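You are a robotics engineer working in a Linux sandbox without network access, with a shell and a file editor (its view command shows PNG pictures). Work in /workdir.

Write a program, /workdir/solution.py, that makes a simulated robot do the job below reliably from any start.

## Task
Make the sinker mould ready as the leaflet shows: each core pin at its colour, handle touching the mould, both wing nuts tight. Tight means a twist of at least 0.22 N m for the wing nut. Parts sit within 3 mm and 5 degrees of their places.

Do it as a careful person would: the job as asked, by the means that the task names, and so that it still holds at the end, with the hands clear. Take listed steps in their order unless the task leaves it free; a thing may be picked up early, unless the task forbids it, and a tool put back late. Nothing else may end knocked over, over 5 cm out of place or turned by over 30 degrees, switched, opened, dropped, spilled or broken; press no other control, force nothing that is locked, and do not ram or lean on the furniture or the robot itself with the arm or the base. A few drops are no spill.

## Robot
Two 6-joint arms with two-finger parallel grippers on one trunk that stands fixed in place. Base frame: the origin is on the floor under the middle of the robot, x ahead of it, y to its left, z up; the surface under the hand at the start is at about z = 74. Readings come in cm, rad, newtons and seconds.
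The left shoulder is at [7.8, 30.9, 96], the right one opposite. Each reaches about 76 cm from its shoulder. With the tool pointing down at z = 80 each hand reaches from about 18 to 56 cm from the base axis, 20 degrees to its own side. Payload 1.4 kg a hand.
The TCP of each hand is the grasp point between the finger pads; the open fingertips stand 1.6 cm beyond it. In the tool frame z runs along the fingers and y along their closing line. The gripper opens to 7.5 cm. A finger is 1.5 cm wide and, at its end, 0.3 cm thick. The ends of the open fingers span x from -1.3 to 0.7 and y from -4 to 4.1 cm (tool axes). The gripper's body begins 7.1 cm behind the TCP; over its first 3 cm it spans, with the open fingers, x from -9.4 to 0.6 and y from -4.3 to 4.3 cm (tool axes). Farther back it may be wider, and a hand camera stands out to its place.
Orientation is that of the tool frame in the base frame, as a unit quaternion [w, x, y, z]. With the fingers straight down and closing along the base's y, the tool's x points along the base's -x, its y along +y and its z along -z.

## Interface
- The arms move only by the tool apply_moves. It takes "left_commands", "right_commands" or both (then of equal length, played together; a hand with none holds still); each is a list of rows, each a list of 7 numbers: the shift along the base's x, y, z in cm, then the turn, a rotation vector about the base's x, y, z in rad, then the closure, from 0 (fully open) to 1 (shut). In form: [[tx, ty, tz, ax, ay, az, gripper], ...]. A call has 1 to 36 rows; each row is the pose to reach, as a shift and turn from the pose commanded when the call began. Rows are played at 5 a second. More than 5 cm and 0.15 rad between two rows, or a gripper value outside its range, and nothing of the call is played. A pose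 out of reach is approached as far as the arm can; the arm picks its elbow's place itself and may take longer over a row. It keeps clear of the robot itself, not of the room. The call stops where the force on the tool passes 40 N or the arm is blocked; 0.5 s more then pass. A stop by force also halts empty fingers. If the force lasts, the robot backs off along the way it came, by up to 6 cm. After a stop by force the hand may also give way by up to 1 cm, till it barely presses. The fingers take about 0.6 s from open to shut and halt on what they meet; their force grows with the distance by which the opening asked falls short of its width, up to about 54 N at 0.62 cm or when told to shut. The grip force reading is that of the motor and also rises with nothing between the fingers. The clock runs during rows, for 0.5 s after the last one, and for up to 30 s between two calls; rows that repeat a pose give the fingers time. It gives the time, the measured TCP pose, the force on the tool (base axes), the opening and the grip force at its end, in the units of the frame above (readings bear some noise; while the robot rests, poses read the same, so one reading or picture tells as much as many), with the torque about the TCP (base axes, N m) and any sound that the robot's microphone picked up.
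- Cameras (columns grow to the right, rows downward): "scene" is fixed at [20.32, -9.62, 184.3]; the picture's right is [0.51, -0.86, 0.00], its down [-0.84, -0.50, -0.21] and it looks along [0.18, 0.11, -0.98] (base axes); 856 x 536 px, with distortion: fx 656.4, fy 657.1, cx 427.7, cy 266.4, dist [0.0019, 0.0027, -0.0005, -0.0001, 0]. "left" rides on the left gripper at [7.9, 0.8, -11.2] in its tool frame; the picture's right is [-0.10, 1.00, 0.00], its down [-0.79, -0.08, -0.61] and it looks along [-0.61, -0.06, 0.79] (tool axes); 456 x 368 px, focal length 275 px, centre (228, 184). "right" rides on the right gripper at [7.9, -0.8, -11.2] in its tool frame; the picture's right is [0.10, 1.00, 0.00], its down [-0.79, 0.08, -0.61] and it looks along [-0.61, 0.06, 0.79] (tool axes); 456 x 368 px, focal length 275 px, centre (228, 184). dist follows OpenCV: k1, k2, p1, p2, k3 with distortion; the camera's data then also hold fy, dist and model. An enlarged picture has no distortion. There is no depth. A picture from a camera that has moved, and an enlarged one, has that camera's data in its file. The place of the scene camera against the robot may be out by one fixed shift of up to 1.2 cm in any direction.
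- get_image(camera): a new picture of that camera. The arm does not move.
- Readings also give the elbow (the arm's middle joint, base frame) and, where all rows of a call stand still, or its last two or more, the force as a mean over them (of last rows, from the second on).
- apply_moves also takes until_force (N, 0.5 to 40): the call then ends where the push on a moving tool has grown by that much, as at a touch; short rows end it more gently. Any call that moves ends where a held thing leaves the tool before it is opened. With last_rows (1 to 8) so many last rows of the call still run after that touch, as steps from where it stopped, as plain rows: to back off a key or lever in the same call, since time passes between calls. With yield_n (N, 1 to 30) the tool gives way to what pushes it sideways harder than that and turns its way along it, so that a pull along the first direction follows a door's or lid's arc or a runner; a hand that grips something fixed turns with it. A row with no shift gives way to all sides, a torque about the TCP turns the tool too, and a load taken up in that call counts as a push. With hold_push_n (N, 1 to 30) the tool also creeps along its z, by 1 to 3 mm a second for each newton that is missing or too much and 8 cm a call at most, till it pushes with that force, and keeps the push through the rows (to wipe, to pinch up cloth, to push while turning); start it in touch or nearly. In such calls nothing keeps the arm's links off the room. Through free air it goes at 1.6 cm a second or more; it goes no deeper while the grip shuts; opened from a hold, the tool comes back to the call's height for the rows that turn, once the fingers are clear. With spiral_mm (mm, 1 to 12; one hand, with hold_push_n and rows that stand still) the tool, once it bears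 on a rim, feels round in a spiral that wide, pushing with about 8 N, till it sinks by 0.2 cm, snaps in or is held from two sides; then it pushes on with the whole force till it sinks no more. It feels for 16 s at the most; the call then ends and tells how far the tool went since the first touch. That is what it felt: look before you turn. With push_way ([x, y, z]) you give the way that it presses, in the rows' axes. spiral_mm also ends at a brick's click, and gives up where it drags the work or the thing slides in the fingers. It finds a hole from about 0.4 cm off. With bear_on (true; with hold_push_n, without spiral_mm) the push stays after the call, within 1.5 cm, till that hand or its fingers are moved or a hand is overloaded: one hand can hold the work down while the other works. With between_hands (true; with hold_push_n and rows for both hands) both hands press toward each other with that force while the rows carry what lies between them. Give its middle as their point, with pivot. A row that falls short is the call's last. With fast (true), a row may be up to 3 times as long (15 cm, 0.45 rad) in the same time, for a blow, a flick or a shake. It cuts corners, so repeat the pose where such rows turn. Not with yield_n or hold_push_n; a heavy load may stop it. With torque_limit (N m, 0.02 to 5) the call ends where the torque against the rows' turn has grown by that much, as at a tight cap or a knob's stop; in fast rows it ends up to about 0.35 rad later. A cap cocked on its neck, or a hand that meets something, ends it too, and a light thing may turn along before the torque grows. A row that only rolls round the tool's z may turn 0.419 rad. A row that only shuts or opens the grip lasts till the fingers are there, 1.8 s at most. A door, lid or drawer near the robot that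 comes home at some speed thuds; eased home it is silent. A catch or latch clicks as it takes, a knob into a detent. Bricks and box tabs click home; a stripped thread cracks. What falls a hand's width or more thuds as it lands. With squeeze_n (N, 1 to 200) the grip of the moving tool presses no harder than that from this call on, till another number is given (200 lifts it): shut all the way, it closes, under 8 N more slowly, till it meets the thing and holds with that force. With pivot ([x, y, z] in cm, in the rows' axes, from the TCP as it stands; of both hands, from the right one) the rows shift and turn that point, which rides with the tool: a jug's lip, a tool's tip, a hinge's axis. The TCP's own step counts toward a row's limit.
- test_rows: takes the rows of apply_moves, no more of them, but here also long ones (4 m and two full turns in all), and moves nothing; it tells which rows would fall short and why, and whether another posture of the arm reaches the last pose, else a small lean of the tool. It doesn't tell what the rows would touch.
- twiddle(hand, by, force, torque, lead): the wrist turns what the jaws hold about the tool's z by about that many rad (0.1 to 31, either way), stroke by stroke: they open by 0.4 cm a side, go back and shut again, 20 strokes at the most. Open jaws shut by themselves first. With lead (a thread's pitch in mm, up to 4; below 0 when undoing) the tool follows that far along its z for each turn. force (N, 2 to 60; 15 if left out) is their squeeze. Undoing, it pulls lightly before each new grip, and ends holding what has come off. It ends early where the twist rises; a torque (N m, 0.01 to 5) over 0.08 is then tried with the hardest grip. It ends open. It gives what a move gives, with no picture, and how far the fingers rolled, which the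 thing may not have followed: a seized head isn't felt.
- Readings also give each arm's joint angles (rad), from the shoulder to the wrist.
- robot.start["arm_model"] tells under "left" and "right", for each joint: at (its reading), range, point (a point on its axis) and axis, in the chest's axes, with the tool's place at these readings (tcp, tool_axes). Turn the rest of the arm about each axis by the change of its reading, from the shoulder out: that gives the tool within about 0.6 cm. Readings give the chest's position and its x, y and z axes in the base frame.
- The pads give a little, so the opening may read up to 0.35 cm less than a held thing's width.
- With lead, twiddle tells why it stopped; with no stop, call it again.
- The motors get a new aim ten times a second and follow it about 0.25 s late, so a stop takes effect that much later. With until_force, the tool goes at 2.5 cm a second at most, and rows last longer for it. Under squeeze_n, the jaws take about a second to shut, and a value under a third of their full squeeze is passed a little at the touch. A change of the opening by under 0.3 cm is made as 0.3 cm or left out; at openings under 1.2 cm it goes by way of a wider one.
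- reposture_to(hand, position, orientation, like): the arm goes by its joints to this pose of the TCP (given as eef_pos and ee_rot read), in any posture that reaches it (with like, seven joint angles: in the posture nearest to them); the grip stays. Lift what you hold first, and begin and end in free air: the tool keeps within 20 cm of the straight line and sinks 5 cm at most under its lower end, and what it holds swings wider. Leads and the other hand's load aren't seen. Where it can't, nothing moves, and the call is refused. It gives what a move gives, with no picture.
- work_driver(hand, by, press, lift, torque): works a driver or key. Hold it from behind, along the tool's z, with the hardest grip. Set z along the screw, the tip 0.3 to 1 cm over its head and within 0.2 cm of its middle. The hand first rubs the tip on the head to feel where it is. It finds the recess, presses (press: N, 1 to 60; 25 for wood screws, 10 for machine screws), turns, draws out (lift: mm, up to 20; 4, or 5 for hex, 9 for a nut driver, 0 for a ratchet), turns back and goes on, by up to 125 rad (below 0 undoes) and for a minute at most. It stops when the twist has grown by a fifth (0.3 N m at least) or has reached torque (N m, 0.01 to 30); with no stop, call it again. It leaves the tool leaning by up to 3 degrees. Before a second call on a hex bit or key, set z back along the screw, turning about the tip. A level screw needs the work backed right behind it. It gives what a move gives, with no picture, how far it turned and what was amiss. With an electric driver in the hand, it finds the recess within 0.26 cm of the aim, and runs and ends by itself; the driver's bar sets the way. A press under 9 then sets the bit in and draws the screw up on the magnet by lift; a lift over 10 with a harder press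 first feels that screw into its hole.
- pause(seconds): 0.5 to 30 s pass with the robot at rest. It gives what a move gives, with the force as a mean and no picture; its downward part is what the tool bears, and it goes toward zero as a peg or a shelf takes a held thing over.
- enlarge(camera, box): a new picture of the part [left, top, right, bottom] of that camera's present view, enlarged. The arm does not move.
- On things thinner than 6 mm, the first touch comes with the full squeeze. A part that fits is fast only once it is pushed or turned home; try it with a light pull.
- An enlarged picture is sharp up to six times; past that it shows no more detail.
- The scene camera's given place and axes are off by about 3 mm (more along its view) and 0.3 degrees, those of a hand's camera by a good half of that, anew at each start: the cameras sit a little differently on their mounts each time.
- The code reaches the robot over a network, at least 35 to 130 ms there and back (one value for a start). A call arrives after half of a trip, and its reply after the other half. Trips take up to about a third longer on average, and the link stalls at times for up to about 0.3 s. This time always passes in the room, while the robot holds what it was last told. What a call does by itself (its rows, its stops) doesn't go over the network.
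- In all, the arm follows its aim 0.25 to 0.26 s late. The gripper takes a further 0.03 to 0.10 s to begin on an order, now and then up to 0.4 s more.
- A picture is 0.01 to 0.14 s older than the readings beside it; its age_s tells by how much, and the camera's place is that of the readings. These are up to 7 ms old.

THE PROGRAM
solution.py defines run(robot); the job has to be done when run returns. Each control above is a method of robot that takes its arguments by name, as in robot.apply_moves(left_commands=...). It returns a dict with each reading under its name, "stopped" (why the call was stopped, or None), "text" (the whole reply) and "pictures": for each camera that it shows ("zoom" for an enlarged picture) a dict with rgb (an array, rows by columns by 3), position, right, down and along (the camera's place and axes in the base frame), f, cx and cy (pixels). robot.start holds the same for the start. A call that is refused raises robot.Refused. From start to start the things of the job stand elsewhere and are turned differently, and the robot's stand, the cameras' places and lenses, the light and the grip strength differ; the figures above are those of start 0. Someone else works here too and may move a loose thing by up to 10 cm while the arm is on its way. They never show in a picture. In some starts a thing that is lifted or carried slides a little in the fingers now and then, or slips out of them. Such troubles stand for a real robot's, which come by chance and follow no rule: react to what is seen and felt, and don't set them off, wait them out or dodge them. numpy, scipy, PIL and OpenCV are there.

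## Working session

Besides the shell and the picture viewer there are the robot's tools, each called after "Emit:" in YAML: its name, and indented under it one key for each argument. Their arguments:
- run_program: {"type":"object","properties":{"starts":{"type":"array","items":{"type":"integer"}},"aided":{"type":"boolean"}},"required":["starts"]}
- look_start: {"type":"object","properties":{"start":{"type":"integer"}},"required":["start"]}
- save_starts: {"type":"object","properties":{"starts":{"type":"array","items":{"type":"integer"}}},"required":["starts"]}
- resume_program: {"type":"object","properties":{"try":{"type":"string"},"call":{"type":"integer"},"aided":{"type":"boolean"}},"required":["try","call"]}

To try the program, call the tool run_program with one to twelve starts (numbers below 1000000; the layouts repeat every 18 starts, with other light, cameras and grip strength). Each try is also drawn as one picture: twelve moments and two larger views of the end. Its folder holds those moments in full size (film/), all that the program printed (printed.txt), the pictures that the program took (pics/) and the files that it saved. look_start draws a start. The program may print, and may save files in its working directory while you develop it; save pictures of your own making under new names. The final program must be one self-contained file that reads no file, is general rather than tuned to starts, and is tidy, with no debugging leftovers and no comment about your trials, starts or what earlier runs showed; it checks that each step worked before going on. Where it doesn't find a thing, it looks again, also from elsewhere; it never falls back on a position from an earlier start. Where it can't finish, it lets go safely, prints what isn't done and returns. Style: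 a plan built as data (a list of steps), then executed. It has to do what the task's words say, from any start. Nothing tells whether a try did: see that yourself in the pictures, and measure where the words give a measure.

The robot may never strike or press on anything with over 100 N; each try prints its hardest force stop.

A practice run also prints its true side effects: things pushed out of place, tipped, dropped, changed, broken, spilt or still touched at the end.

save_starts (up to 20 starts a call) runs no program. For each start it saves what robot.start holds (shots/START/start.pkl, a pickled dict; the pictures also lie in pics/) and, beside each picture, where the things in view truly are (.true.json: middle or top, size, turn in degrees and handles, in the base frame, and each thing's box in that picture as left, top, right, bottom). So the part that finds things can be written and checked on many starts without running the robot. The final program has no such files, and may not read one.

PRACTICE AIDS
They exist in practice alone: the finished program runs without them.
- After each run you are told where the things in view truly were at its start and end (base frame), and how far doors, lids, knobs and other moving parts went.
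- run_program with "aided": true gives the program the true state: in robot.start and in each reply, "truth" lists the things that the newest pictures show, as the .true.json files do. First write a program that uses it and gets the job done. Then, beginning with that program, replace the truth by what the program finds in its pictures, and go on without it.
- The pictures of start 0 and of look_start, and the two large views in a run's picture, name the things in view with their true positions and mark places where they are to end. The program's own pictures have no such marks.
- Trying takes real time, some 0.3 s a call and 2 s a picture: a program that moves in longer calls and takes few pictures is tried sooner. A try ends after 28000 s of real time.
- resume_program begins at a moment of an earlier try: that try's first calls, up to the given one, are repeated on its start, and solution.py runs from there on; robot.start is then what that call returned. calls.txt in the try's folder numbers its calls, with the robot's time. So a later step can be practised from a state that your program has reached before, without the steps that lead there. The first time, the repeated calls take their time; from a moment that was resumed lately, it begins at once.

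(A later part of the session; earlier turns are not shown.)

```bash
cd /workdir/dev; wc -l p*.py; cat p60_find.py
```

```text
    17 p00_head.py
    88 p10_geom.py
    57 p20_arm.py
   260 p30_vision.py
   153 p40_shapes.py
   311 p50_cell.py
   222 p60_find.py
   275 p70_parts.py
   420 p80_work.py
   298 p90_hands.py
   110 p92_nuts.py
    91 p93_slide.py
   306 p95_job.py
    12 pc.py
     9 pl.py
    47 pm.py
  2676 total
# ---------------------------------------------------------------- finding things

TABLE_COLOUR, WOOD, STEEL, SLATE, PAPER = (110, 75, 55), (195, 160, 105), (150, 150, 150), (55, 62, 68), (220, 215, 200)
TINTS = {'red': unit((2, -1, -1)), 'yellow': unit((5, 2, -7)), 'blue': unit((-5, -1, 6))}


def patch(x, y, z, colour, step=1.6):
    xs, ys = (np.linspace(a, b, max(1, round((b - a) / step))) for a, b in (x, y))
    return [(a, b, z, *colour) for a in xs for b in ys]


def surround(x, y, z):
    """Table top round a rectangle."""
    return sum((patch(a, b, z, TABLE_COLOUR) for a, b in ((x, (y[0], y[0])), (x, (y[1], y[1])), ((x[0], x[0]), y), ((x[1], x[1]), y))), [])


def rim(x, y, z, colour):
    return [(*p[:3], *colour) for p in surround(x, y, z)]


SKETCHES = {
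    'mould': patch((-11.5, 11.5), (-1.8, 1.8), 0, STEEL) + patch((-13, 13), (-5, -5), -2, SLATE) + surround((-15.5, 15.5), (-9.5, 6.5), -3)
    + patch((-13, -10), (-7, -6), -2.2, SLATE, 0.7) + patch((10, 13), (-7, -6), -2.2, SLATE, 0.7),
    'pin board': rim((-11, 11), (-8.5, 8.5), BOARD, WOOD) + patch((-9, 9), (4.5, 5), BOARD, WOOD) + surround((-13.3, 13.3), (-11, 11.5), 0),
    'clamp board': patch((-12.5, 12.5), (-7.5, -1), BOARD, WOOD, 2.2) + patch((-11.8, 11.8), (2.7, 6.3), 3.6, STEEL)
    + surround((-15, 15), (-10, 12), 0),
    'bare board': rim((-12.5, 12.5), (-7.5, 7.5), BOARD, WOOD) + patch((-9, 9), (-2, 0), BOARD, WOOD) + surround((-15, 15), (-10, 10.5), 0),
    'leaflet': [(x, *(up * SHEET)[1:], *(PAPER if abs(x) < 21 and up > 0 else TABLE_COLOUR))
                for up in (-1.5, 1.5, 4) for x in (*range(-20, 21, 4), -22.5, 22.5, -24, 24)],
    'top': patch((-11.8, 11.8), (-1.8, 1.8), TOP_THICK, STEEL) + surround((-14.5, 14.5), (-4.8, 4.8), TOP_THICK)}


def tone(rgb):
    """Brightness and two hues, on scales that the light does not change."""
    r, g, b = np.moveaxis(np.log(np.asarray(rgb, np.float32) + 12), -1, 0)
    return np.stack([0.5 * g, b - r, g - r], -1)


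def sketch_search(view, hidden, sketch, z, allowed, swing=40):
    """The score and the likeliest place of a large thing, by a sketch of its colours.

    allowed(x, y) tells where it may be, and it is turned from square by up to swing degrees."""
    sketch, step = np.array(sketch, float), 0.8
    want, layers, margin = tone(sketch[:, 3:]), {}, int(np.hypot(*sketch.T[:2]).max() / step) + 2
    xs, ys = (np.arange(a - margin * step, b + margin * step, step) for a, b in ((19, 88), (-65, 65)))
    want -= want.mean(0)
    for level in np.unique(sketch[:, 2]):
        u = view.project(np.stack(np.broadcast_arrays(xs[:, None], ys, z + level), -1))
        shown = view.inside(u) * (cv2.remap(hidden, u.astype(np.float32), None, cv2.INTER_NEAREST) == 0)
        seen = tone(cv2.blur(view.sample(u)[..., :3], (2, 2))) * shown[..., None]
        layers[level] = np.dstack([seen, (seen ** 2).sum(-1), shown]).astype(np.float32)
    found, room = [], allowed(xs[margin:-margin, None], ys[margin:-margin])
    for yaw in np.radians(np.arange(-swing, swing + 1, 4) - 90):
        cells = np.round(apply(flat(0, 0, 0, yaw), sketch[:, :3])[:, :2] / step).astype(int) + margin
        total = both = 0
        for (i, j), level, colour in zip(cells, sketch[:, 2], want):
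            part = layers[level][i:len(xs) - 2 * margin + i, j:len(ys) - 2 * margin + j]
            total, both = total + part, both + np.dstack([part[..., :3] @ colour, part[..., 4:] * colour])
        n = np.maximum(total[..., 4], 1)
        together = both[..., 0] - (total[..., :3] * both[..., 1:]).sum(-1) / n
        score = (2 * together - 0.6 * (total[..., 3] - (total[..., :3] ** 2).sum(-1) / n)) / (want ** 2).sum()
        i, j = np.unravel_index(np.where(room, score, -9).argmax(), score.shape)
        found.append((float(score[i, j]), flat(xs[i + margin], ys[j + margin], z, yaw)))
    return max(found, key=lambda f: f[0])


def silhouette(view, shape, T, scale=1.0):
    """A mask of where the shape shows."""
    mask = np.zeros((view.size[::-1] * scale).astype(int), np.uint8)
    for solid in shape.solids:
        X = apply(inv(view.camera) @ T, solid.points)
        u = np.clip(view.centre + view.f * X[:, :2] / np.maximum(X[:, 2:], 0.3), -1e4, 1e4)
        cv2.fillConvexPoly(mask, cv2.convexHull(np.int32((u * scale - 0.5) * 8)), 1, cv2.LINE_8, 3)
    return mask


class Fixture:
    """Something that stands flat on the table, and whose place is part of the belief."""

    def __init__(self, belief, name, shape, z):
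        self.belief, self.name, self.shape, self.sketch, self.z = belief, name, shape, SKETCHES[name], z
        self.found = self.closed = False
        self.place = belief.add(np.zeros(3), [20, 20, 0.5])

    @property
    def T(self):
        x, y, yaw = self.belief.x[self.place]
        return flat(x, y, self.z, yaw)

    def forget(self, T, sigma=vec(10, 10, 0.3)):
        """Starts afresh from a rough place."""
        self.belief.fade(self.place, 0, sigma)
        self.belief.x[self.place] = T[0, 3], T[1, 3], yaw_of(T)

    def appearance(self, arm, assumed):
        """Where it should appear to the arm's camera, if that is drawn at an assumed frame; and its slope."""
        camera, A = arm.camera_slope()
        T, shift = self.T, assumed @ inv(camera)
        A = -carried(T[:3, 3] - camera[:3, 3]) @ A
        A[[0, 1, 5], range(self.place.start, self.place.stop)] = 1
        return shift @ T, turned_by(shift) @ A

    def doubt(self, arm, point):
        """How unsure the camera's pose against this fixture is, as the spread of a thing at a point."""
        T, A = self.appearance(arm, arm.camera())
        A = carried(point - T[:3, 3]) @ A
        return A @ self.belief.P @ A.T + spread_of(0.04, 0.2)

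    def measure(self, arm, views, others):
        """The best fit in pictures that the arm took from where it is, or None. The search widens while the fit is poor."""
        camera = arm.camera()
        views = [view.moved(camera) for view in views]
        T, A = self.appearance(arm, camera)
        spread = A @ self.belief.P @ A.T + spread_of(0.03, 0.1)
        shape, others = (CLOSED_MOULD, [other for other in others if other[0] is not TOP]) if self.closed else (self.shape, others)
        E = edges(views[0], shape, T, others)
        if len(E) < 40:
            return None

        def search(reach, turn, spread):
            start = slide(views[0], shape, T @ flat(0, 0, 0, rad(turn)), reach, others, max(1.0, reach / 16))[0]
            start = fit(views[:1], shape, T, spread, others, (8, 6, 4, 3), start).T
            return fit(views, shape, T, spread, others, (4, 3, 2), start)

        J = motion(views[0], T, E)
        doubt = math.sqrt(((J @ spread) * J).sum(1).mean())
        best = fit(views, shape, T, spread, others, (4, 3, 2)) if doubt < 2 else None
        if best is None or best.quality < 0.7:
            second = search(np.clip(3 * doubt, 8, 24), 0, spread + spread_of(0.1, 0.2))
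            best = second if best is None or second.quality > best.quality + 0.03 else best
        if (doubt > 4 or best.quality < 0.65) and len(E) > 120:
            wide = [search(reach, turn, spread + spread_of(2, 3)) for reach in (24, 64) for turn in (0, 5, -5)]
            best = max([best] + [f for f in wide if f.quality > 0.85], key=lambda f: f.count * f.quality)
        return best if best.quality > (0.8 if doubt > 4 else 0.55) else None

    def accept(self, arm, fitted):
        """Takes a fit into the belief, which gives way if the fit is far from all that it held likely."""
        camera = arm.camera()
        T, A = self.appearance(arm, camera)
        miss, spread = gap(fitted.T, T), A @ self.belief.P @ A.T + spread_of(0.12, 0.4)
        if miss @ np.linalg.solve(np.eye(6) + fitted.information @ spread, fitted.information @ miss) > 30:
            self.belief.loosen(arm.offset, rad(1.5))
            self.belief.loosen(self.place, vec(norm(miss[:3]), norm(miss[:3]), norm(miss[3:])))
        self.belief.update(lambda: self.appearance(arm, camera), fitted)
        self.found = True


def spots(view, hidden, look):
    """Small patches of a look, as (strength, pixel)."""
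    feature = np.clip(view.feature(look) + 60, 0, 255)
    feature = cv2.GaussianBlur(feature, (0, 0), 1.2) - np.maximum(cv2.medianBlur(feature.astype(np.uint8), 31), 60)
    peaks = np.argwhere((feature >= cv2.dilate(feature, np.ones((13, 13)))) & (feature > 24) & (hidden == 0))
    return [(float(feature[i, j]), vec(j + 0.5, i + 0.5)) for i, j in peaks]


def rings(view, hidden):
    """Grey rings of a washer's size, as (strength, pixel)."""
    found, step, margin = [], 0.18, 8
    for z in (TABLE + 1.2, TABLE + 4.2):
        pixels = view.project(np.stack(np.broadcast_arrays(np.arange(20, 82, step)[:, None], np.arange(-70, 70, step), z), -1))
        shown = view.inside(pixels) & (cv2.remap(hidden, pixels.astype(np.float32), None, cv2.INTER_NEAREST) == 0)
        colours = tone(view.sample(pixels)[..., :3])
        slopes, score = np.gradient(colours, axis=(0, 1)), 0
        for angle in np.arange(16) * math.pi / 8:
            c, s = math.cos(angle), math.sin(angle)
            across, along = (np.linalg.norm(slopes[0] * a + slopes[1] * b, axis=-1) for a, b in ((c, s), (-s, c)))
            edge = np.clip((across - along) / 0.03, -0.5, 1) * shown
            for r, layer in ((1.08, edge), (0.44, 0.5 * edge), (0.76, np.clip(2 * colours[..., 1] + 0.4, -1, 0))):
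                score = score + np.roll(layer, (-round(c * r / step), -round(s * r / step)), (0, 1)) / 16
        peaks = np.argwhere((score >= cv2.dilate(score, np.ones((2 * margin, 2 * margin)))) & (score > 0.7))
        found += [(float(score[i, j]) ** 6, pixels[i, j]) for i, j in peaks]
    return found


def stripes(view, hidden, z):
    """Frames in which the top may lie at about a height, going by the orange streaks that show."""
    feature = np.clip(view.feature(ORANGE) + 60, 0, 255).astype(np.uint8)
    streaks = (feature > cv2.medianBlur(feature, 25) + 18.0) & (hidden == 0)
    count, labels, stats, _ = cv2.connectedComponentsWithStats(streaks.astype(np.uint8))
    found = []
    for label in (i for i in range(1, count) if norm(stats[i, 2:4]) > 40):
        P = view.on_level(np.argwhere(labels == label)[:, ::-1] + 0.5, z + 0.9)[:, :2]
        _, spans, (along, _) = np.linalg.svd(P - P.mean(0), full_matrices=False)
        along = along * np.sign(np.cross(np.r_[along, 0], np.r_[P.mean(0) - view.camera[:2, 3], 0])[2])
        ends = np.sort((P - P.mean(0)) @ along)[[0, -1]]
        if 7 < ends[1] - ends[0] < 24 and spans[0] > 8 * spans[1]:
            start = flat(*P.mean(0), z, math.atan2(along[1], along[0]))
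            found += [start @ frame((x, 2.8, 0)) for x in {round(x) for x in (ends[0] + 9, ends[1] - 9)}]
    return found


def match(view, hidden, shape, look, poses, reach):
    """(score, pose) for each pose, shifted across the view by up to reach cm to where the shape suits best."""
    eye = view.camera[:3, 3]
    depth = float((poses[0][:3, 3] - eye) @ view.camera[:3, 2])
    if look is ANY:
        return [slide(view, shape, T, reach * view.f / depth, step=2.0)[::-1] for T in poses]
    scale = min(1.0, 9 * depth / view.f)
    pad = int(9 * reach)
    feature = view.feature(look)
    feature = cv2.resize((feature - np.median(feature)) * (hidden == 0), tuple((view.size * scale).astype(int)), interpolation=cv2.INTER_AREA)
    feature = np.pad(np.clip(feature, 0, 0.6 * feature.max()), pad)
    ranked = []
    for T in poses:
        mask = silhouette(view, shape, T, scale)
        if mask.any():
            x, y, w, h = cv2.boundingRect(cv2.dilate(mask, np.ones((9, 9))))
            window = feature[y:y + h + 2 * pad, x:x + w + 2 * pad]
            covered = cv2.matchTemplate(window, mask[y:y + h, x:x + w].astype(np.float32), cv2.TM_CCORR)
            _, score, _, (i, j) = cv2.minMaxLoc(covered)
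            shift = view.camera[:3, :2] @ vec(i - pad, j - pad) * depth / view.f / scale
            ranked.append((score / math.sqrt(mask.sum()), frame(T[:3, 3] + shift, T)))
    return sorted(ranked, key=lambda r: -r[0])


def paint_at(view, points, least=0.2):
    """The colour at these points, whatever black or white is mixed in; None if it is less than so strong."""
    pixels = view.project(points)
    shown = view.inside(pixels)
    colour = shown @ view.sample(pixels[None])[0, :, :3]
    name = max(TINTS, key=lambda name: TINTS[name] @ colour)
    return name if shown.mean() > 0.35 and TINTS[name] @ colour > least * colour.mean() else None
```

```bash
cd /workdir/dev; cat p80_work.py; cat t43.py
```

```text
# ---------------------------------------------------------------- looking at the bench

SURVEY = ((44, 20, 99, -15, 15), (44, 40, 99, 10, 15), (36, 42, 98, 15, 3), (37, 16, 98, -25, 3))
LOOK_AGAIN = ((50, 30, 97, 0, 22), (44, 8, 95, -35, 20), (38, 50, 97, 35, 10), (28, 28, 95, 0, 0), (28, 8, 93, -45, 0))
PARK = (27, 48, 97, 30, 5)
TRAVEL = 87.0


class OutOfSight(Trouble):
    """No camera can be brought to look at a place."""


class Bench:
    """The arms, and what is known of the things before them."""

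    def __init__(self, robot):
        self.robot, self.belief = robot, Belief()
        self.arms = {hand: Arm(robot, self.belief, hand) for hand in SIDE}
        self.mould = Fixture(self.belief, 'mould', MOULD, TABLE + BLOCK)
        self.pin_board = Fixture(self.belief, 'pin board', PIN_BOARD, TABLE)
        self.clamp_board = Fixture(self.belief, 'clamp board', CLAMP_BOARD, TABLE)
        self.fixtures = (self.mould, self.pin_board, self.clamp_board)
        self.parts, self.active, self.holding, self.held = [], None, None, None
        self.last_seen, self.origins, self.leaflet = vec(45, 0, TABLE), {}, flat(85, 0, TABLE, -math.pi / 2)

    def things(self, but=None):
        """(shape, frame) of all that is known, bar one thing and what is in the hand."""
        known = [f for f in self.fixtures if f.found] + [p for p in self.parts if p is not self.holding]
        return [(thing.shape, thing.T) for thing in known if thing is not but]

    def obstacles(self, but=None):
        return self.things(but) + [(LEAFLET, self.leaflet)]

    def in_view(self, arm, but=None):
        """All that may hide a thing from the arm's camera."""
        carried_along = [(self.holding.shape, arm.tool() @ self.held)] if self.holding not in (None, but) else []
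        return [arm.gripper()] + carried_along + self.things(but)

    def first_solid(self, points, but=None):
        """The first of the points that lies in the table or in one of the large things."""
        inside = [shape.distances(T, points) <= 0 for shape, T in self.things(but) if shape.radius > 10]
        return points[np.any(inside + [points[:, 2] <= TABLE], axis=0).argmax()]

    def floor_under(self, point, but=None):
        """The height of the surface that bears a part at a point."""
        for board, nests in ((self.pin_board, HOLDERS), (self.clamp_board, np.subtract(WASHER_PEGS, WASHER_THICK / 2 * EZ))):
            for nest in apply(board.T, nests):
                if board.found and norm((nest - point)[:2]) < 0.7:
                    return nest[2]
        column = np.outer(np.arange(TABLE + 4.625, TABLE - 0.1, -0.05), EZ) + point * (1, 1, 0)
        return float(np.median([self.first_solid(column + 0.6 * S[:3, 0], but)[2] for S in SPINS[::5]])) + 0.025

    def nearest_fixture(self, point):
        return min((f for f in self.fixtures if f.found), key=lambda f: norm(f.T[:3, 3] - point))

    # Getting about.

    def raised(self, arm, T):
        """T at travelling height, drawn in toward the shoulder as far as it has to be. A heavy thing is kept low and near."""
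        heavy, inward = arm.payload > HEAVY, (shoulder(arm.hand) - T[:3, 3]) * (1, 1, 0)
        T = shifted(T, max(0.0, TRAVEL - 2 * heavy - T[2, 3]) * EZ)
        for d in np.array([0, 0.7, 1.5, 2.5, 4]) + heavy * np.clip(norm(inward) - 48, 0, 5):
            if strain(arm, shifted(T, d * unit(inward))) < math.inf:
                return shifted(T, d * unit(inward))
        return T

    def park(self, arm):
        arm.swing_to(self.raised(arm, arm.tool()), posed(arm.hand, *PARK))
        if self.active is arm:
            self.active = None

    def travel(self, arm, T):
        """Brings the arm to T over everything, once the other arm is out of the way."""
        if self.active not in (None, arm):
            self.park(self.active)
        if self.active is None:
            arm.resync()  # A stop of either arm resets the commanded poses of both.
        self.active = arm
        start = arm.tool()
        way = gap(T, start)
        near = norm(way[:2]) < 1.5 and norm(way[3:]) < 0.2
        via = [self.raised(arm, end) for end in (start, T) if end[2, 3] < TRAVEL - (3 if arm.payload > HEAVY else 0.5) and not near]
        arm.swing_to(*via, T)

    def vantage(self, arm, point, distance, bearing=0.0):
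        """A tool frame from which the camera has a clear view of a point, turned by about bearing degrees."""
        to = point - shoulder(arm.hand)
        options = []
        for turn, lean, far in itertools.product((0, 20, -20), (0, 10, 20, 30, 40), (0, 3, 7, 12)):
            R = rot(EZ * (math.atan2(to[1], to[0]) + rad(bearing + turn))) @ rot(-EY * rad(lean)) @ DOWN
            T = frame(point - R @ (arm.eye()[:3, 3] + (distance + far) * vec(-0.35, 0, 0.94)), R)
            if T[2, 3] > TABLE + 9.5:
                options.append((strain(arm, T) + far / 4 + abs(turn) / 20, len(options), T))
        for cost, _, T in sorted(options, key=lambda option: option[:2]):
            if cost < math.inf and clearance(T, arm.width, self.obstacles()) > 1:
                return cost, T
        return math.inf, None

    def go_and_see(self, point, distance, bearing=0.0, arm=None):
        """Takes a picture of a point with the arm that does it best, and returns that arm."""
        options = [(*self.vantage(a, point, distance, bearing), a) for a in ([arm] if arm else self.arms.values())]
        cost, T, arm = min(options, key=lambda option: option[0] + (option[2] is not self.active))
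        if cost == math.inf:
            raise OutOfSight('no view of %s' % np.round(point))
        self.travel(arm, T)
        self.look(arm)
        return arm

    # Fixtures.

    def look(self, arm, close=None):
        """Takes a picture, and corrects the belief by the fixtures in it. Tells which of them it saw.

        close is a point and a size for an enlarged picture as well."""
        views = [arm.picture()] + ([arm.zoom(*close)] if close else [])
        arm.views, seen = views, []
        for fixture in sorted(self.fixtures, key=lambda f: norm(f.T[:3, 3] - arm.tool()[:3, 3])):
            if fixture.found and (not seen or arm.tool()[2, 3] > TRAVEL):
                fitted = fixture.measure(arm, views, self.in_view(arm, fixture))
                if fitted:
                    fixture.accept(arm, fitted)
                    seen.append(fixture)
        return seen

    def overview(self, arm):
        """The arm's last picture, with a mask of what the hand hides."""
        view = arm.wide.moved(arm.camera())
        return view, cv2.dilate(silhouette(view, *arm.gripper()), np.ones((7, 7)))

    def survey(self, arm, poses):
        """Overviews from above."""
        pictures = []
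        for pose in poses:
            self.travel(arm, posed(arm.hand, *pose))
            self.look(arm)
            arm.check_mount(arm.wide)
            pictures.append(self.overview(arm))
        return pictures

    def sweeps(self, near):
        """Sets of overviews, taken as they are asked for: first round a point, then of the whole bench."""
        with contextlib.suppress(OutOfSight):
            yield [self.overview(self.go_and_see(near, 32, bearing)) for bearing in (30, -30)]
        for poses in (SURVEY, LOOK_AGAIN):
            for arm in sorted(self.arms.values(), key=lambda a: -SIDE[a.hand] * near[1]):
                yield self.survey(arm, poses)

    def locate(self, fixture, arm, pictures):
        """Finds a fixture in the pictures and makes sure of it from nearer by."""
        taken = [f.T for f in self.fixtures if f.found and f is not fixture]

        def free(x, y):
            return functools.reduce(np.logical_and, [np.hypot(x - T[0, 3], y - T[1, 3]) > 18 for T in taken], x > 32)

        guesses = [sketch_search(view, hidden, fixture.sketch, fixture.z, free) for view, hidden in pictures]
        for _, guess in sorted(guesses, key=lambda g: -g[0])[:3]:
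            fixture.found = False
            T = self.vantage(arm, guess[:3, 3], 36)[1]
            if T is None:
                continue
            self.travel(arm, T)
            view = arm.picture()
            guess = sketch_search(*self.overview(arm), fixture.sketch, fixture.z, free)[1]
            fits = []
            for turn in (0, 4, -4, 8, -8):
                fixture.forget(guess @ flat(0, 0, 0, rad(turn)))
                fits.append(fixture.measure(arm, [view], self.in_view(arm, fixture)))
            fitted = max(filter(None, fits), key=lambda f: f.quality * math.sqrt(f.count), default=None)
            if fitted and fitted.count > 90:
                fixture.forget(fitted.T)
                fixture.accept(arm, fitted)
                return True
        return False

    def find(self, arm, *fixtures):
        """Searches for fixtures with this arm, and with the other and from other sides if need be."""
        for poses in (SURVEY, LOOK_AGAIN):
            for seeker in sorted(self.arms.values(), key=lambda a: a is not arm):
                pictures = self.survey(seeker, poses)
                for fixture in fixtures:
                    if not fixture.found and self.locate(fixture, seeker, pictures):
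                        self.calibrate(seeker, fixture)
                if all(fixture.found for fixture in fixtures):
                    return
        raise Trouble('the %s could not be found' % next(f.name for f in fixtures if not f.found))

    def calibrate(self, arm, fixture):
        """Looks at a fixture from several sides."""
        for x, distance, bearing in ((0, 30, 40), (6, 19, 0), (0, 26, -40), (-6, 19, 10)):
            with contextlib.suppress(OutOfSight):
                self.go_and_see(apply(fixture.T, (x, 0, 0)), distance, bearing, arm)

    def find_leaflet(self):
        """Finds the leaflet that stands behind the mould, so that the hands keep off it."""
        self.leaflet = self.mould.T @ frame((0, 15, -BLOCK))
        for bearing in (0, 25, -25):
            arm = self.go_and_see(apply(self.mould.T, (0, 9, 0)), 40, bearing)
            view, hidden = self.overview(arm)
            T = sketch_search(view, hidden, SKETCHES['leaflet'], TABLE, lambda x, y: (x > self.mould.T[0, 3]) & (abs(y) < 40))[1]
            seen = sight(view, self.in_view(arm), LEAFLET, T, spread_of((1.5, 1.5, 0.2), (0.3, 0.3, 4)), 1.5)
            if seen.quality > 0.6 and seen.count > 50:
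                self.leaflet = seen.T
                return

    def check_fixtures(self, fixtures):
        """Searches anew for those of the fixtures that do not show where they were."""
        for fixture in fixtures:
            looks = (self.go_and_see(apply(fixture.T, -2.5 * EY), *view) for view in ((32, 0), (36, 30), (36, -30)))
            if not any(fixture.measure(arm, arm.views, self.in_view(arm, fixture)) for arm in looks):
                last, fixture.found = fixture.T, False
                try:
                    self.find(self.active, fixture)
                except Trouble:
                    fixture.forget(last, vec(2, 2, rad(8)))
                    fixture.found = True
                    raise

    def top_is_off(self):
        """From now on all of the clamp board shows."""
        self.clamp_board.shape, self.clamp_board.sketch = BARE_BOARD, SKETCHES['bare board']

    # Loose parts.

    def add_part(self, name, T, spread):
        self.parts.append(Part(name, self.nearest_fixture(T[:3, 3]), T, spread))
        return self.parts[-1]

    def settled(self, part, seen):
        """The sighting, put right by the surface that the part rests on if it lies in a pose of rest."""
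        T, floor = seen.T, self.floor_under(apply(seen.T, part.shape.solids[0].middle), part)
        for rest in part.kind.rests:
            tip = righting(part.kind, rest, T)
            miss = vec(floor + rest[2, 3] - T[2, 3], tip[0], tip[1])
            S = seen.spread[2:5, 2:5] + np.diag([0.12, rad(2), rad(2)]) ** 2
            if miss @ np.linalg.solve(S, miss) < 12:
                gain = seen.spread[:, 2:5] @ np.linalg.inv(S)
                return seen._replace(T=nudge(T, gain @ miss), spread=seen.spread - gain @ seen.spread[2:5])
        return seen

    def close_up(self, arm, part):
        view = arm.zoom(part.middle(), CLOSE_UPS[part.name]) if part.shape.radius < 10 else arm.wide.moved(arm.camera())
        return view, self.in_view(arm, part)

    def observe(self, arm, part, reach=0.7):
        """Corrects a part's pose from where the arm last looked. Tells whether the part is there."""
        view, others = self.close_up(arm, part)
        spread = part.spread + part.anchor.doubt(arm, part.middle())
        seen = sight(view, others, part.shape, part.T, spread, reach)
        if seen.quality < 0.75:
            wider = sight(view, others, part.shape, part.T, spread + spread_of(0.4, 2), reach + 0.7)
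            seen = wider if wider.quality > seen.quality + 0.12 else seen
        if seen.count < 20 or (seen.quality < 0.55 and outlined(view, part.shape, seen.T, others) < 0.65):
            return False
        part.put(part.anchor, *self.settled(part, seen)[:2])
        return True

    def decoys(self, view, look):
        """A mask of where known things show that may pass for a part with this look."""
        known = [(LEAFLET, self.leaflet), (LABELS, self.mould.T)] + [(STRIPE, part.T) for part in self.parts if part.name == 'top']
        known = known[:1 if look is ANY else None] + [(part.shape, part.T) for part in self.parts if part.kind.look is look]
        width = 2 * round(0.45 * view.f / (view.camera[2, 3] - TABLE)) + 1
        return cv2.dilate(np.max([silhouette(view, shape, T) for shape, T in known], axis=0), np.ones((width, width)))

    def has_room(self, shape, T):
        """Whether a part can lie so, for the table, the other parts and what of the mould may pass for it."""
        core = shape.solids[0]
        others = [(part.shape, part.T) for part in self.parts] + [(MOULD if shape is TOP else LABELS, self.mould.T)]
        room = min(other.distances(at, apply(T, core.middle[None]))[0] for other, at in others)
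        return room > -0.5 * core.distance(core.middle) and apply(T, shape.points)[:, 2].min() > TABLE - 1

    def leads(self, pictures, name, near):
        """Points of surfaces over which a part of this name may show, bar known things; the most promising first."""
        found, look = [], KINDS[name].look
        for view, hidden in pictures:
            hidden = hidden | self.decoys(view, look)
            if name == 'top':
                sketched = sketch_search(view, hidden | silhouette(view, MOULD, self.mould.T), SKETCHES['top'], TABLE, lambda x, y: x > 20, 90)
                guesses = [sketched] + [(0.8, T) for T in stripes(view, hidden, TABLE + 1)]
                marks = [(score, view.project(T[:3, 3] + TOP_THICK * EZ)) for score, T in guesses]
            else:
                marks = rings(view, hidden) if name == 'washer' else spots(view, hidden, look)
            for strength, pixel in marks:
                ray = view.on_level(pixel, TABLE + 0.8) - view.camera[:3, 3]
                point = self.first_solid(view.camera[:3, 3] - 0.8 * EZ + np.outer(np.linspace(0.5, 1.01, 120), ray))
                if 20 < point[0] < 82 and abs(point[1]) < 72:
                    found.append((strength / (1 + norm((point - near)[:2]) / 30), point))
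        points = [part.middle() for part in self.parts if part.kind.look is look]
        known = len(points)
        for _, point in sorted(found, key=lambda f: -f[0]):
            if all(norm((point - other)[:2]) > (2 if i < known else 3) for i, other in enumerate(points)):
                points.append(point)
        return points[known:]

    def guesses(self, arm, point, names):
        """A view round a point of a surface, and the likeliest (name, pose) of a part that lies there."""
        if names == ['top']:
            view, hidden = self.overview(arm)
            T = sketch_search(view, hidden, SKETCHES['top'], point[2], lambda x, y: np.hypot(x - point[0], y - point[1]) < 10, 90)[1]
            tips = [frame((0, -2.8, 0.9), rot(EX * rad(angle))) @ frame((0, 2.8, -0.9)) for angle in (0, 22, -22)]
            poses = [T @ flat(x, 0, 0, turn) @ tip for x in (0, 3, -3) for turn in (0, math.pi) for tip in tips[:2]]
            poses += [T @ tip for z in (0.5, 3, 5.5) for T in stripes(view, hidden, TABLE + z) for tip in tips if norm((T[:3, 3] - point)[:2]) < 13]
            return view, [('top', T) for T in poses]
        view = arm.zoom(point + 0.8 * EZ, max(CLOSE_UPS[name] for name in names) + 2)
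        look = KINDS[names[0]].look
        hidden = self.decoys(view, look)
        ranked = [(score, name, T) for name in names
                  for score, T in match(view, hidden, KINDS[name].shape, look, likely_poses(KINDS[name], point), 2.2)[:8]]
        return view, [(name, T) for _, name, T in sorted(ranked, key=lambda r: -r[0])]

    def recognise(self, point, names):
        """Looks at a place from two sides, and gives the part of one of these names that lies there, or None."""
        arm, views, guesses, large = None, [], [], names == ['top']
        for bearing in (28, -28):
            if guesses and not large:
                point = apply(guesses[0][1], KINDS[guesses[0][0]].shape.solids[0].middle)
            point = vec(*point[:2], self.floor_under(point))
            arm = self.go_and_see(point, 34 if large else 18, bearing, arm)
            view, likely = self.guesses(arm, point, names)
            guesses += [(name, T, len(views)) for name, T in likely]
            views.append((view, self.in_view(arm)))
        best, found = 0.0, None
        for name, T, first in guesses:
            shape, seen, fits = KINDS[name].shape, Sighting(T, spread_of((1.0, 1.0, 1.0 if large else 0.5), 15), 0, 0), []
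            for turn, reach in enumerate((1.3 if large else 0.2, 1.3, 1.0, 1.0)):
                seen = sight(*views[(first + turn) % 2], shape, seen.T, seen.spread + spread_of(0.15, 0.5), reach)
                fits.append(seen)
            score, count = fits[2].quality * fits[3].quality, fits[2].count + fits[3].count
            likely = score > 0.5 and count > 400 if large else score > 0.3
            if likely and score * math.sqrt(count) > best and self.has_room(shape, seen.T):
                best, found = score * math.sqrt(count), (name, seen)
        if found is None:
            return None
        part = self.add_part(found[0], found[1].T, found[1].spread)
        part.put(part.anchor, *self.settled(part, found[1])[:2])
        return part

    def loose(self, name):
        return [part for part in self.parts if part.name == name and not part.home]

    def missing(self, name):
        return STOCK[name] - sum(part.name == name for part in self.parts)

    def hunt(self, name, near, count):
        """Searches the bench, beginning near a point, for so many more parts of this name."""
        look, left = KINDS[name].look, self.missing(name) - count
        for pictures in self.sweeps(near) if count else ():
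            for point in self.leads(pictures, name, near)[:4]:
                if all(norm((point - p.middle())[:2]) > 2 for p in self.parts if p.kind.look is look):
                    with contextlib.suppress(OutOfSight):
                        self.recognise(point, [other for other in KINDS if KINDS[other].look is look and self.missing(other)])
                if self.missing(name) <= left:
                    return

    def refind(self, part):
        """Forgets a part's pose, and looks for it afresh: where it was, then all round."""
        self.parts.remove(part)
        self.last_seen = part.middle()
        with contextlib.suppress(OutOfSight):
            found = self.recognise(self.last_seen, [part.name])
            if found:
                found.confirmed = norm(found.middle() - self.last_seen) < 0.5
                return
        self.hunt(part.name, self.last_seen, 1)

    def expect(self, arm, name, T, spread):
        """The part, if it shows where it is kept."""
        part = self.add_part(name, T, spread)
        if not self.observe(arm, part):
            self.parts.remove(part)

    def stock_pins(self):
        board = self.pin_board
        for slots in (SLOTS[:3], SLOTS[3:]):
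            arm = self.go_and_see(board.T[:3, :3] @ vec(slots[1][0, 3], -2, 2) + board.T[:3, 3], 24, arm=self.arms['left'])
            for slot in slots:
                handle = apply(board.T @ slot, np.outer(np.linspace(-2.5, -0.6, 9), EZ))
                colour = paint_at(arm.wide.moved(arm.camera()), handle)
                if colour:
                    self.expect(arm, colour + ' pin', board.T @ slot, spread_of((0.1, 0.3, 0.1), 2, board.T))
        arm = self.go_and_see(apply(board.T, (0, 6, 2)), 22, arm=self.arms['left'])
        for at in HOLDERS:
            self.expect(arm, 'dowel', board.T @ frame(at + 1.4 * EZ), spread_of((0.08, 0.08, 0.03), 2))

    def stock_clamps(self):
        board = self.clamp_board
        arm = self.go_and_see(apply(board.T, (-3, 1, 2)), 30, arm=self.arms['right'])
        self.expect(arm, 'top', board.T @ TOP_REST, spread_of((0.4, 0.4, 0.1), (0.5, 0.5, 2)))
        if self.missing('top'):
            self.top_is_off()
        for at in WASHER_PEGS:
            self.expect(arm, 'washer', board.T @ frame(at), spread_of(0.1, 1))

    def read_labels(self):
        """The colour of each groove's label."""
        for bearing in (0, 25, -25):
            arm = self.go_and_see(apply(self.mould.T, (0, -5, -2)), 26, bearing)
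            face = np.array([(x, y, 0) for x in np.linspace(-1.1, 1.1, 9) for y in (-0.55, -0.3, 0, 0.3)])
            colours = [paint_at(arm.wide.moved(arm.camera()), apply(self.mould.T, label_place(i) + face), 0.05) for i in range(6)]
            if all(colours.count(colour) == STOCK[colour + ' pin'] for colour in TINTS):
                return colours
        raise Trouble('the labels could not be read')

    def take_stock(self):
        """Finds the fixtures and the parts, and gives the labels' colours."""
        left, right = self.arms['left'], self.arms['right']
        self.parts = []
        for arm in (left, right):
            arm.resync()
            self.park(arm)
        self.find(right, self.mould, self.clamp_board)
        self.find_leaflet()
        colours = self.read_labels()
        self.stock_clamps()
        self.find(left, self.pin_board)
        self.calibrate(left, self.mould)
        self.origins = {fixture.name: fixture.T for fixture in self.fixtures}
        self.stock_pins()
        for name, kind in KINDS.items():
            self.hunt(name, (self.pin_board if kind.name in ('dowel', 'pin') else self.clamp_board).T[:3, 3], self.missing(name))
        return colours
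"closed mould: measure() and the sketch from wrong priors"
import sys;sys.argv=sys.argv[:1]+sys.argv[1:2]
exec(open('/workdir/dev/t42.py').read())
import time
CASES=[('064_start231',(56.4,.7,-91),(1481,1483,1485,1487,1495,1503,1511,1521,1537)),('064_start409',(62.3,-10.5,-91),(1572,1574,1576,1594,1602,1620,1638))]
rng=np.random.default_rng(0);tot=np.zeros(4)
for run,(x,y,yaw),calls in CASES:
  P=pics(run)
  for c in calls:
    B=M.Job(R);m=B.mould;view=view_of(P[c]);hand=P[c].split('_')[-1][:-4];arm=B.arms[hand];T=M.flat(x,y,77,M.rad(yaw))@M.frame((0,2.1,0))
    f=best_fit(view,T,hand,M.CLOSED_MOULD)
    if f.quality<0.7:builtins.print(run,c,'no ref',round(f.quality,2));continue
    arm.q=M.inverse(hand,view.camera@M.inv(arm.lens))[0];arm.width=0.;arm.load=M.gravity(hand,arm.q,0);m.forget(T,M.vec(.01,.01,.001));m.found=m.closed=True
    for s in plan:
        if s.part and 'nut on' not in s.title:
            p=M.Part(s.part,m,m.T@s.seat,M.spread_of(.03,.5));p.home=True;B.parts.append(p)
    f=f._replace(T=arm.camera()@M.inv(view.camera)@f.T);m.accept(arm,f);v=view.moved(arm.camera());arm.wide=v;arm.views=[v]
    bare=M.fit([v],M.CLOSED_MOULD,T,M.spread_of(.3,1),[arm.gripper()],(4,3,2)).quality
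    x0,P0=B.belief.x.copy(),B.belief.P.copy();out=[];t=time.time()
    for d in((0,0,0),(0,-1,2),(1,-2.5,4),(-1,-3,-6),(2,-5,-10)):
        B.belief.x,B.belief.P=x0.copy(),P0.copy();m.forget(T@M.flat(d[0],d[1],0,M.rad(d[2])),M.vec(.8,.8,M.rad(4)))
        g=m.measure(arm,[v],B.in_view(arm,m));out.append('  -  ' if g is None else f'{g.quality:.2f}'+('!' if M.norm(M.gap(g.T,T)[:3])>.6 else ' '))
        tot[0]+=1;tot[1]+=g is not None;tot[2]+=out[-1][-1]=='!'
    sc,G=M.sketch_search(*B.overview(arm),m.sketch,m.z,lambda x,y:(x>32)&(y<99));d=M.inv(T)@G
    builtins.print(run[-3:],c,hand[0],f'ref {f.quality:.2f} unmasked {bare:.2f} |',*out,f'| sketch {sc:.2f}',d[:2,3].round(1),round(M.deg(M.yaw_of(d))),f'{time.time()-t:.0f}s',flush=True)
builtins.print(tot)
```

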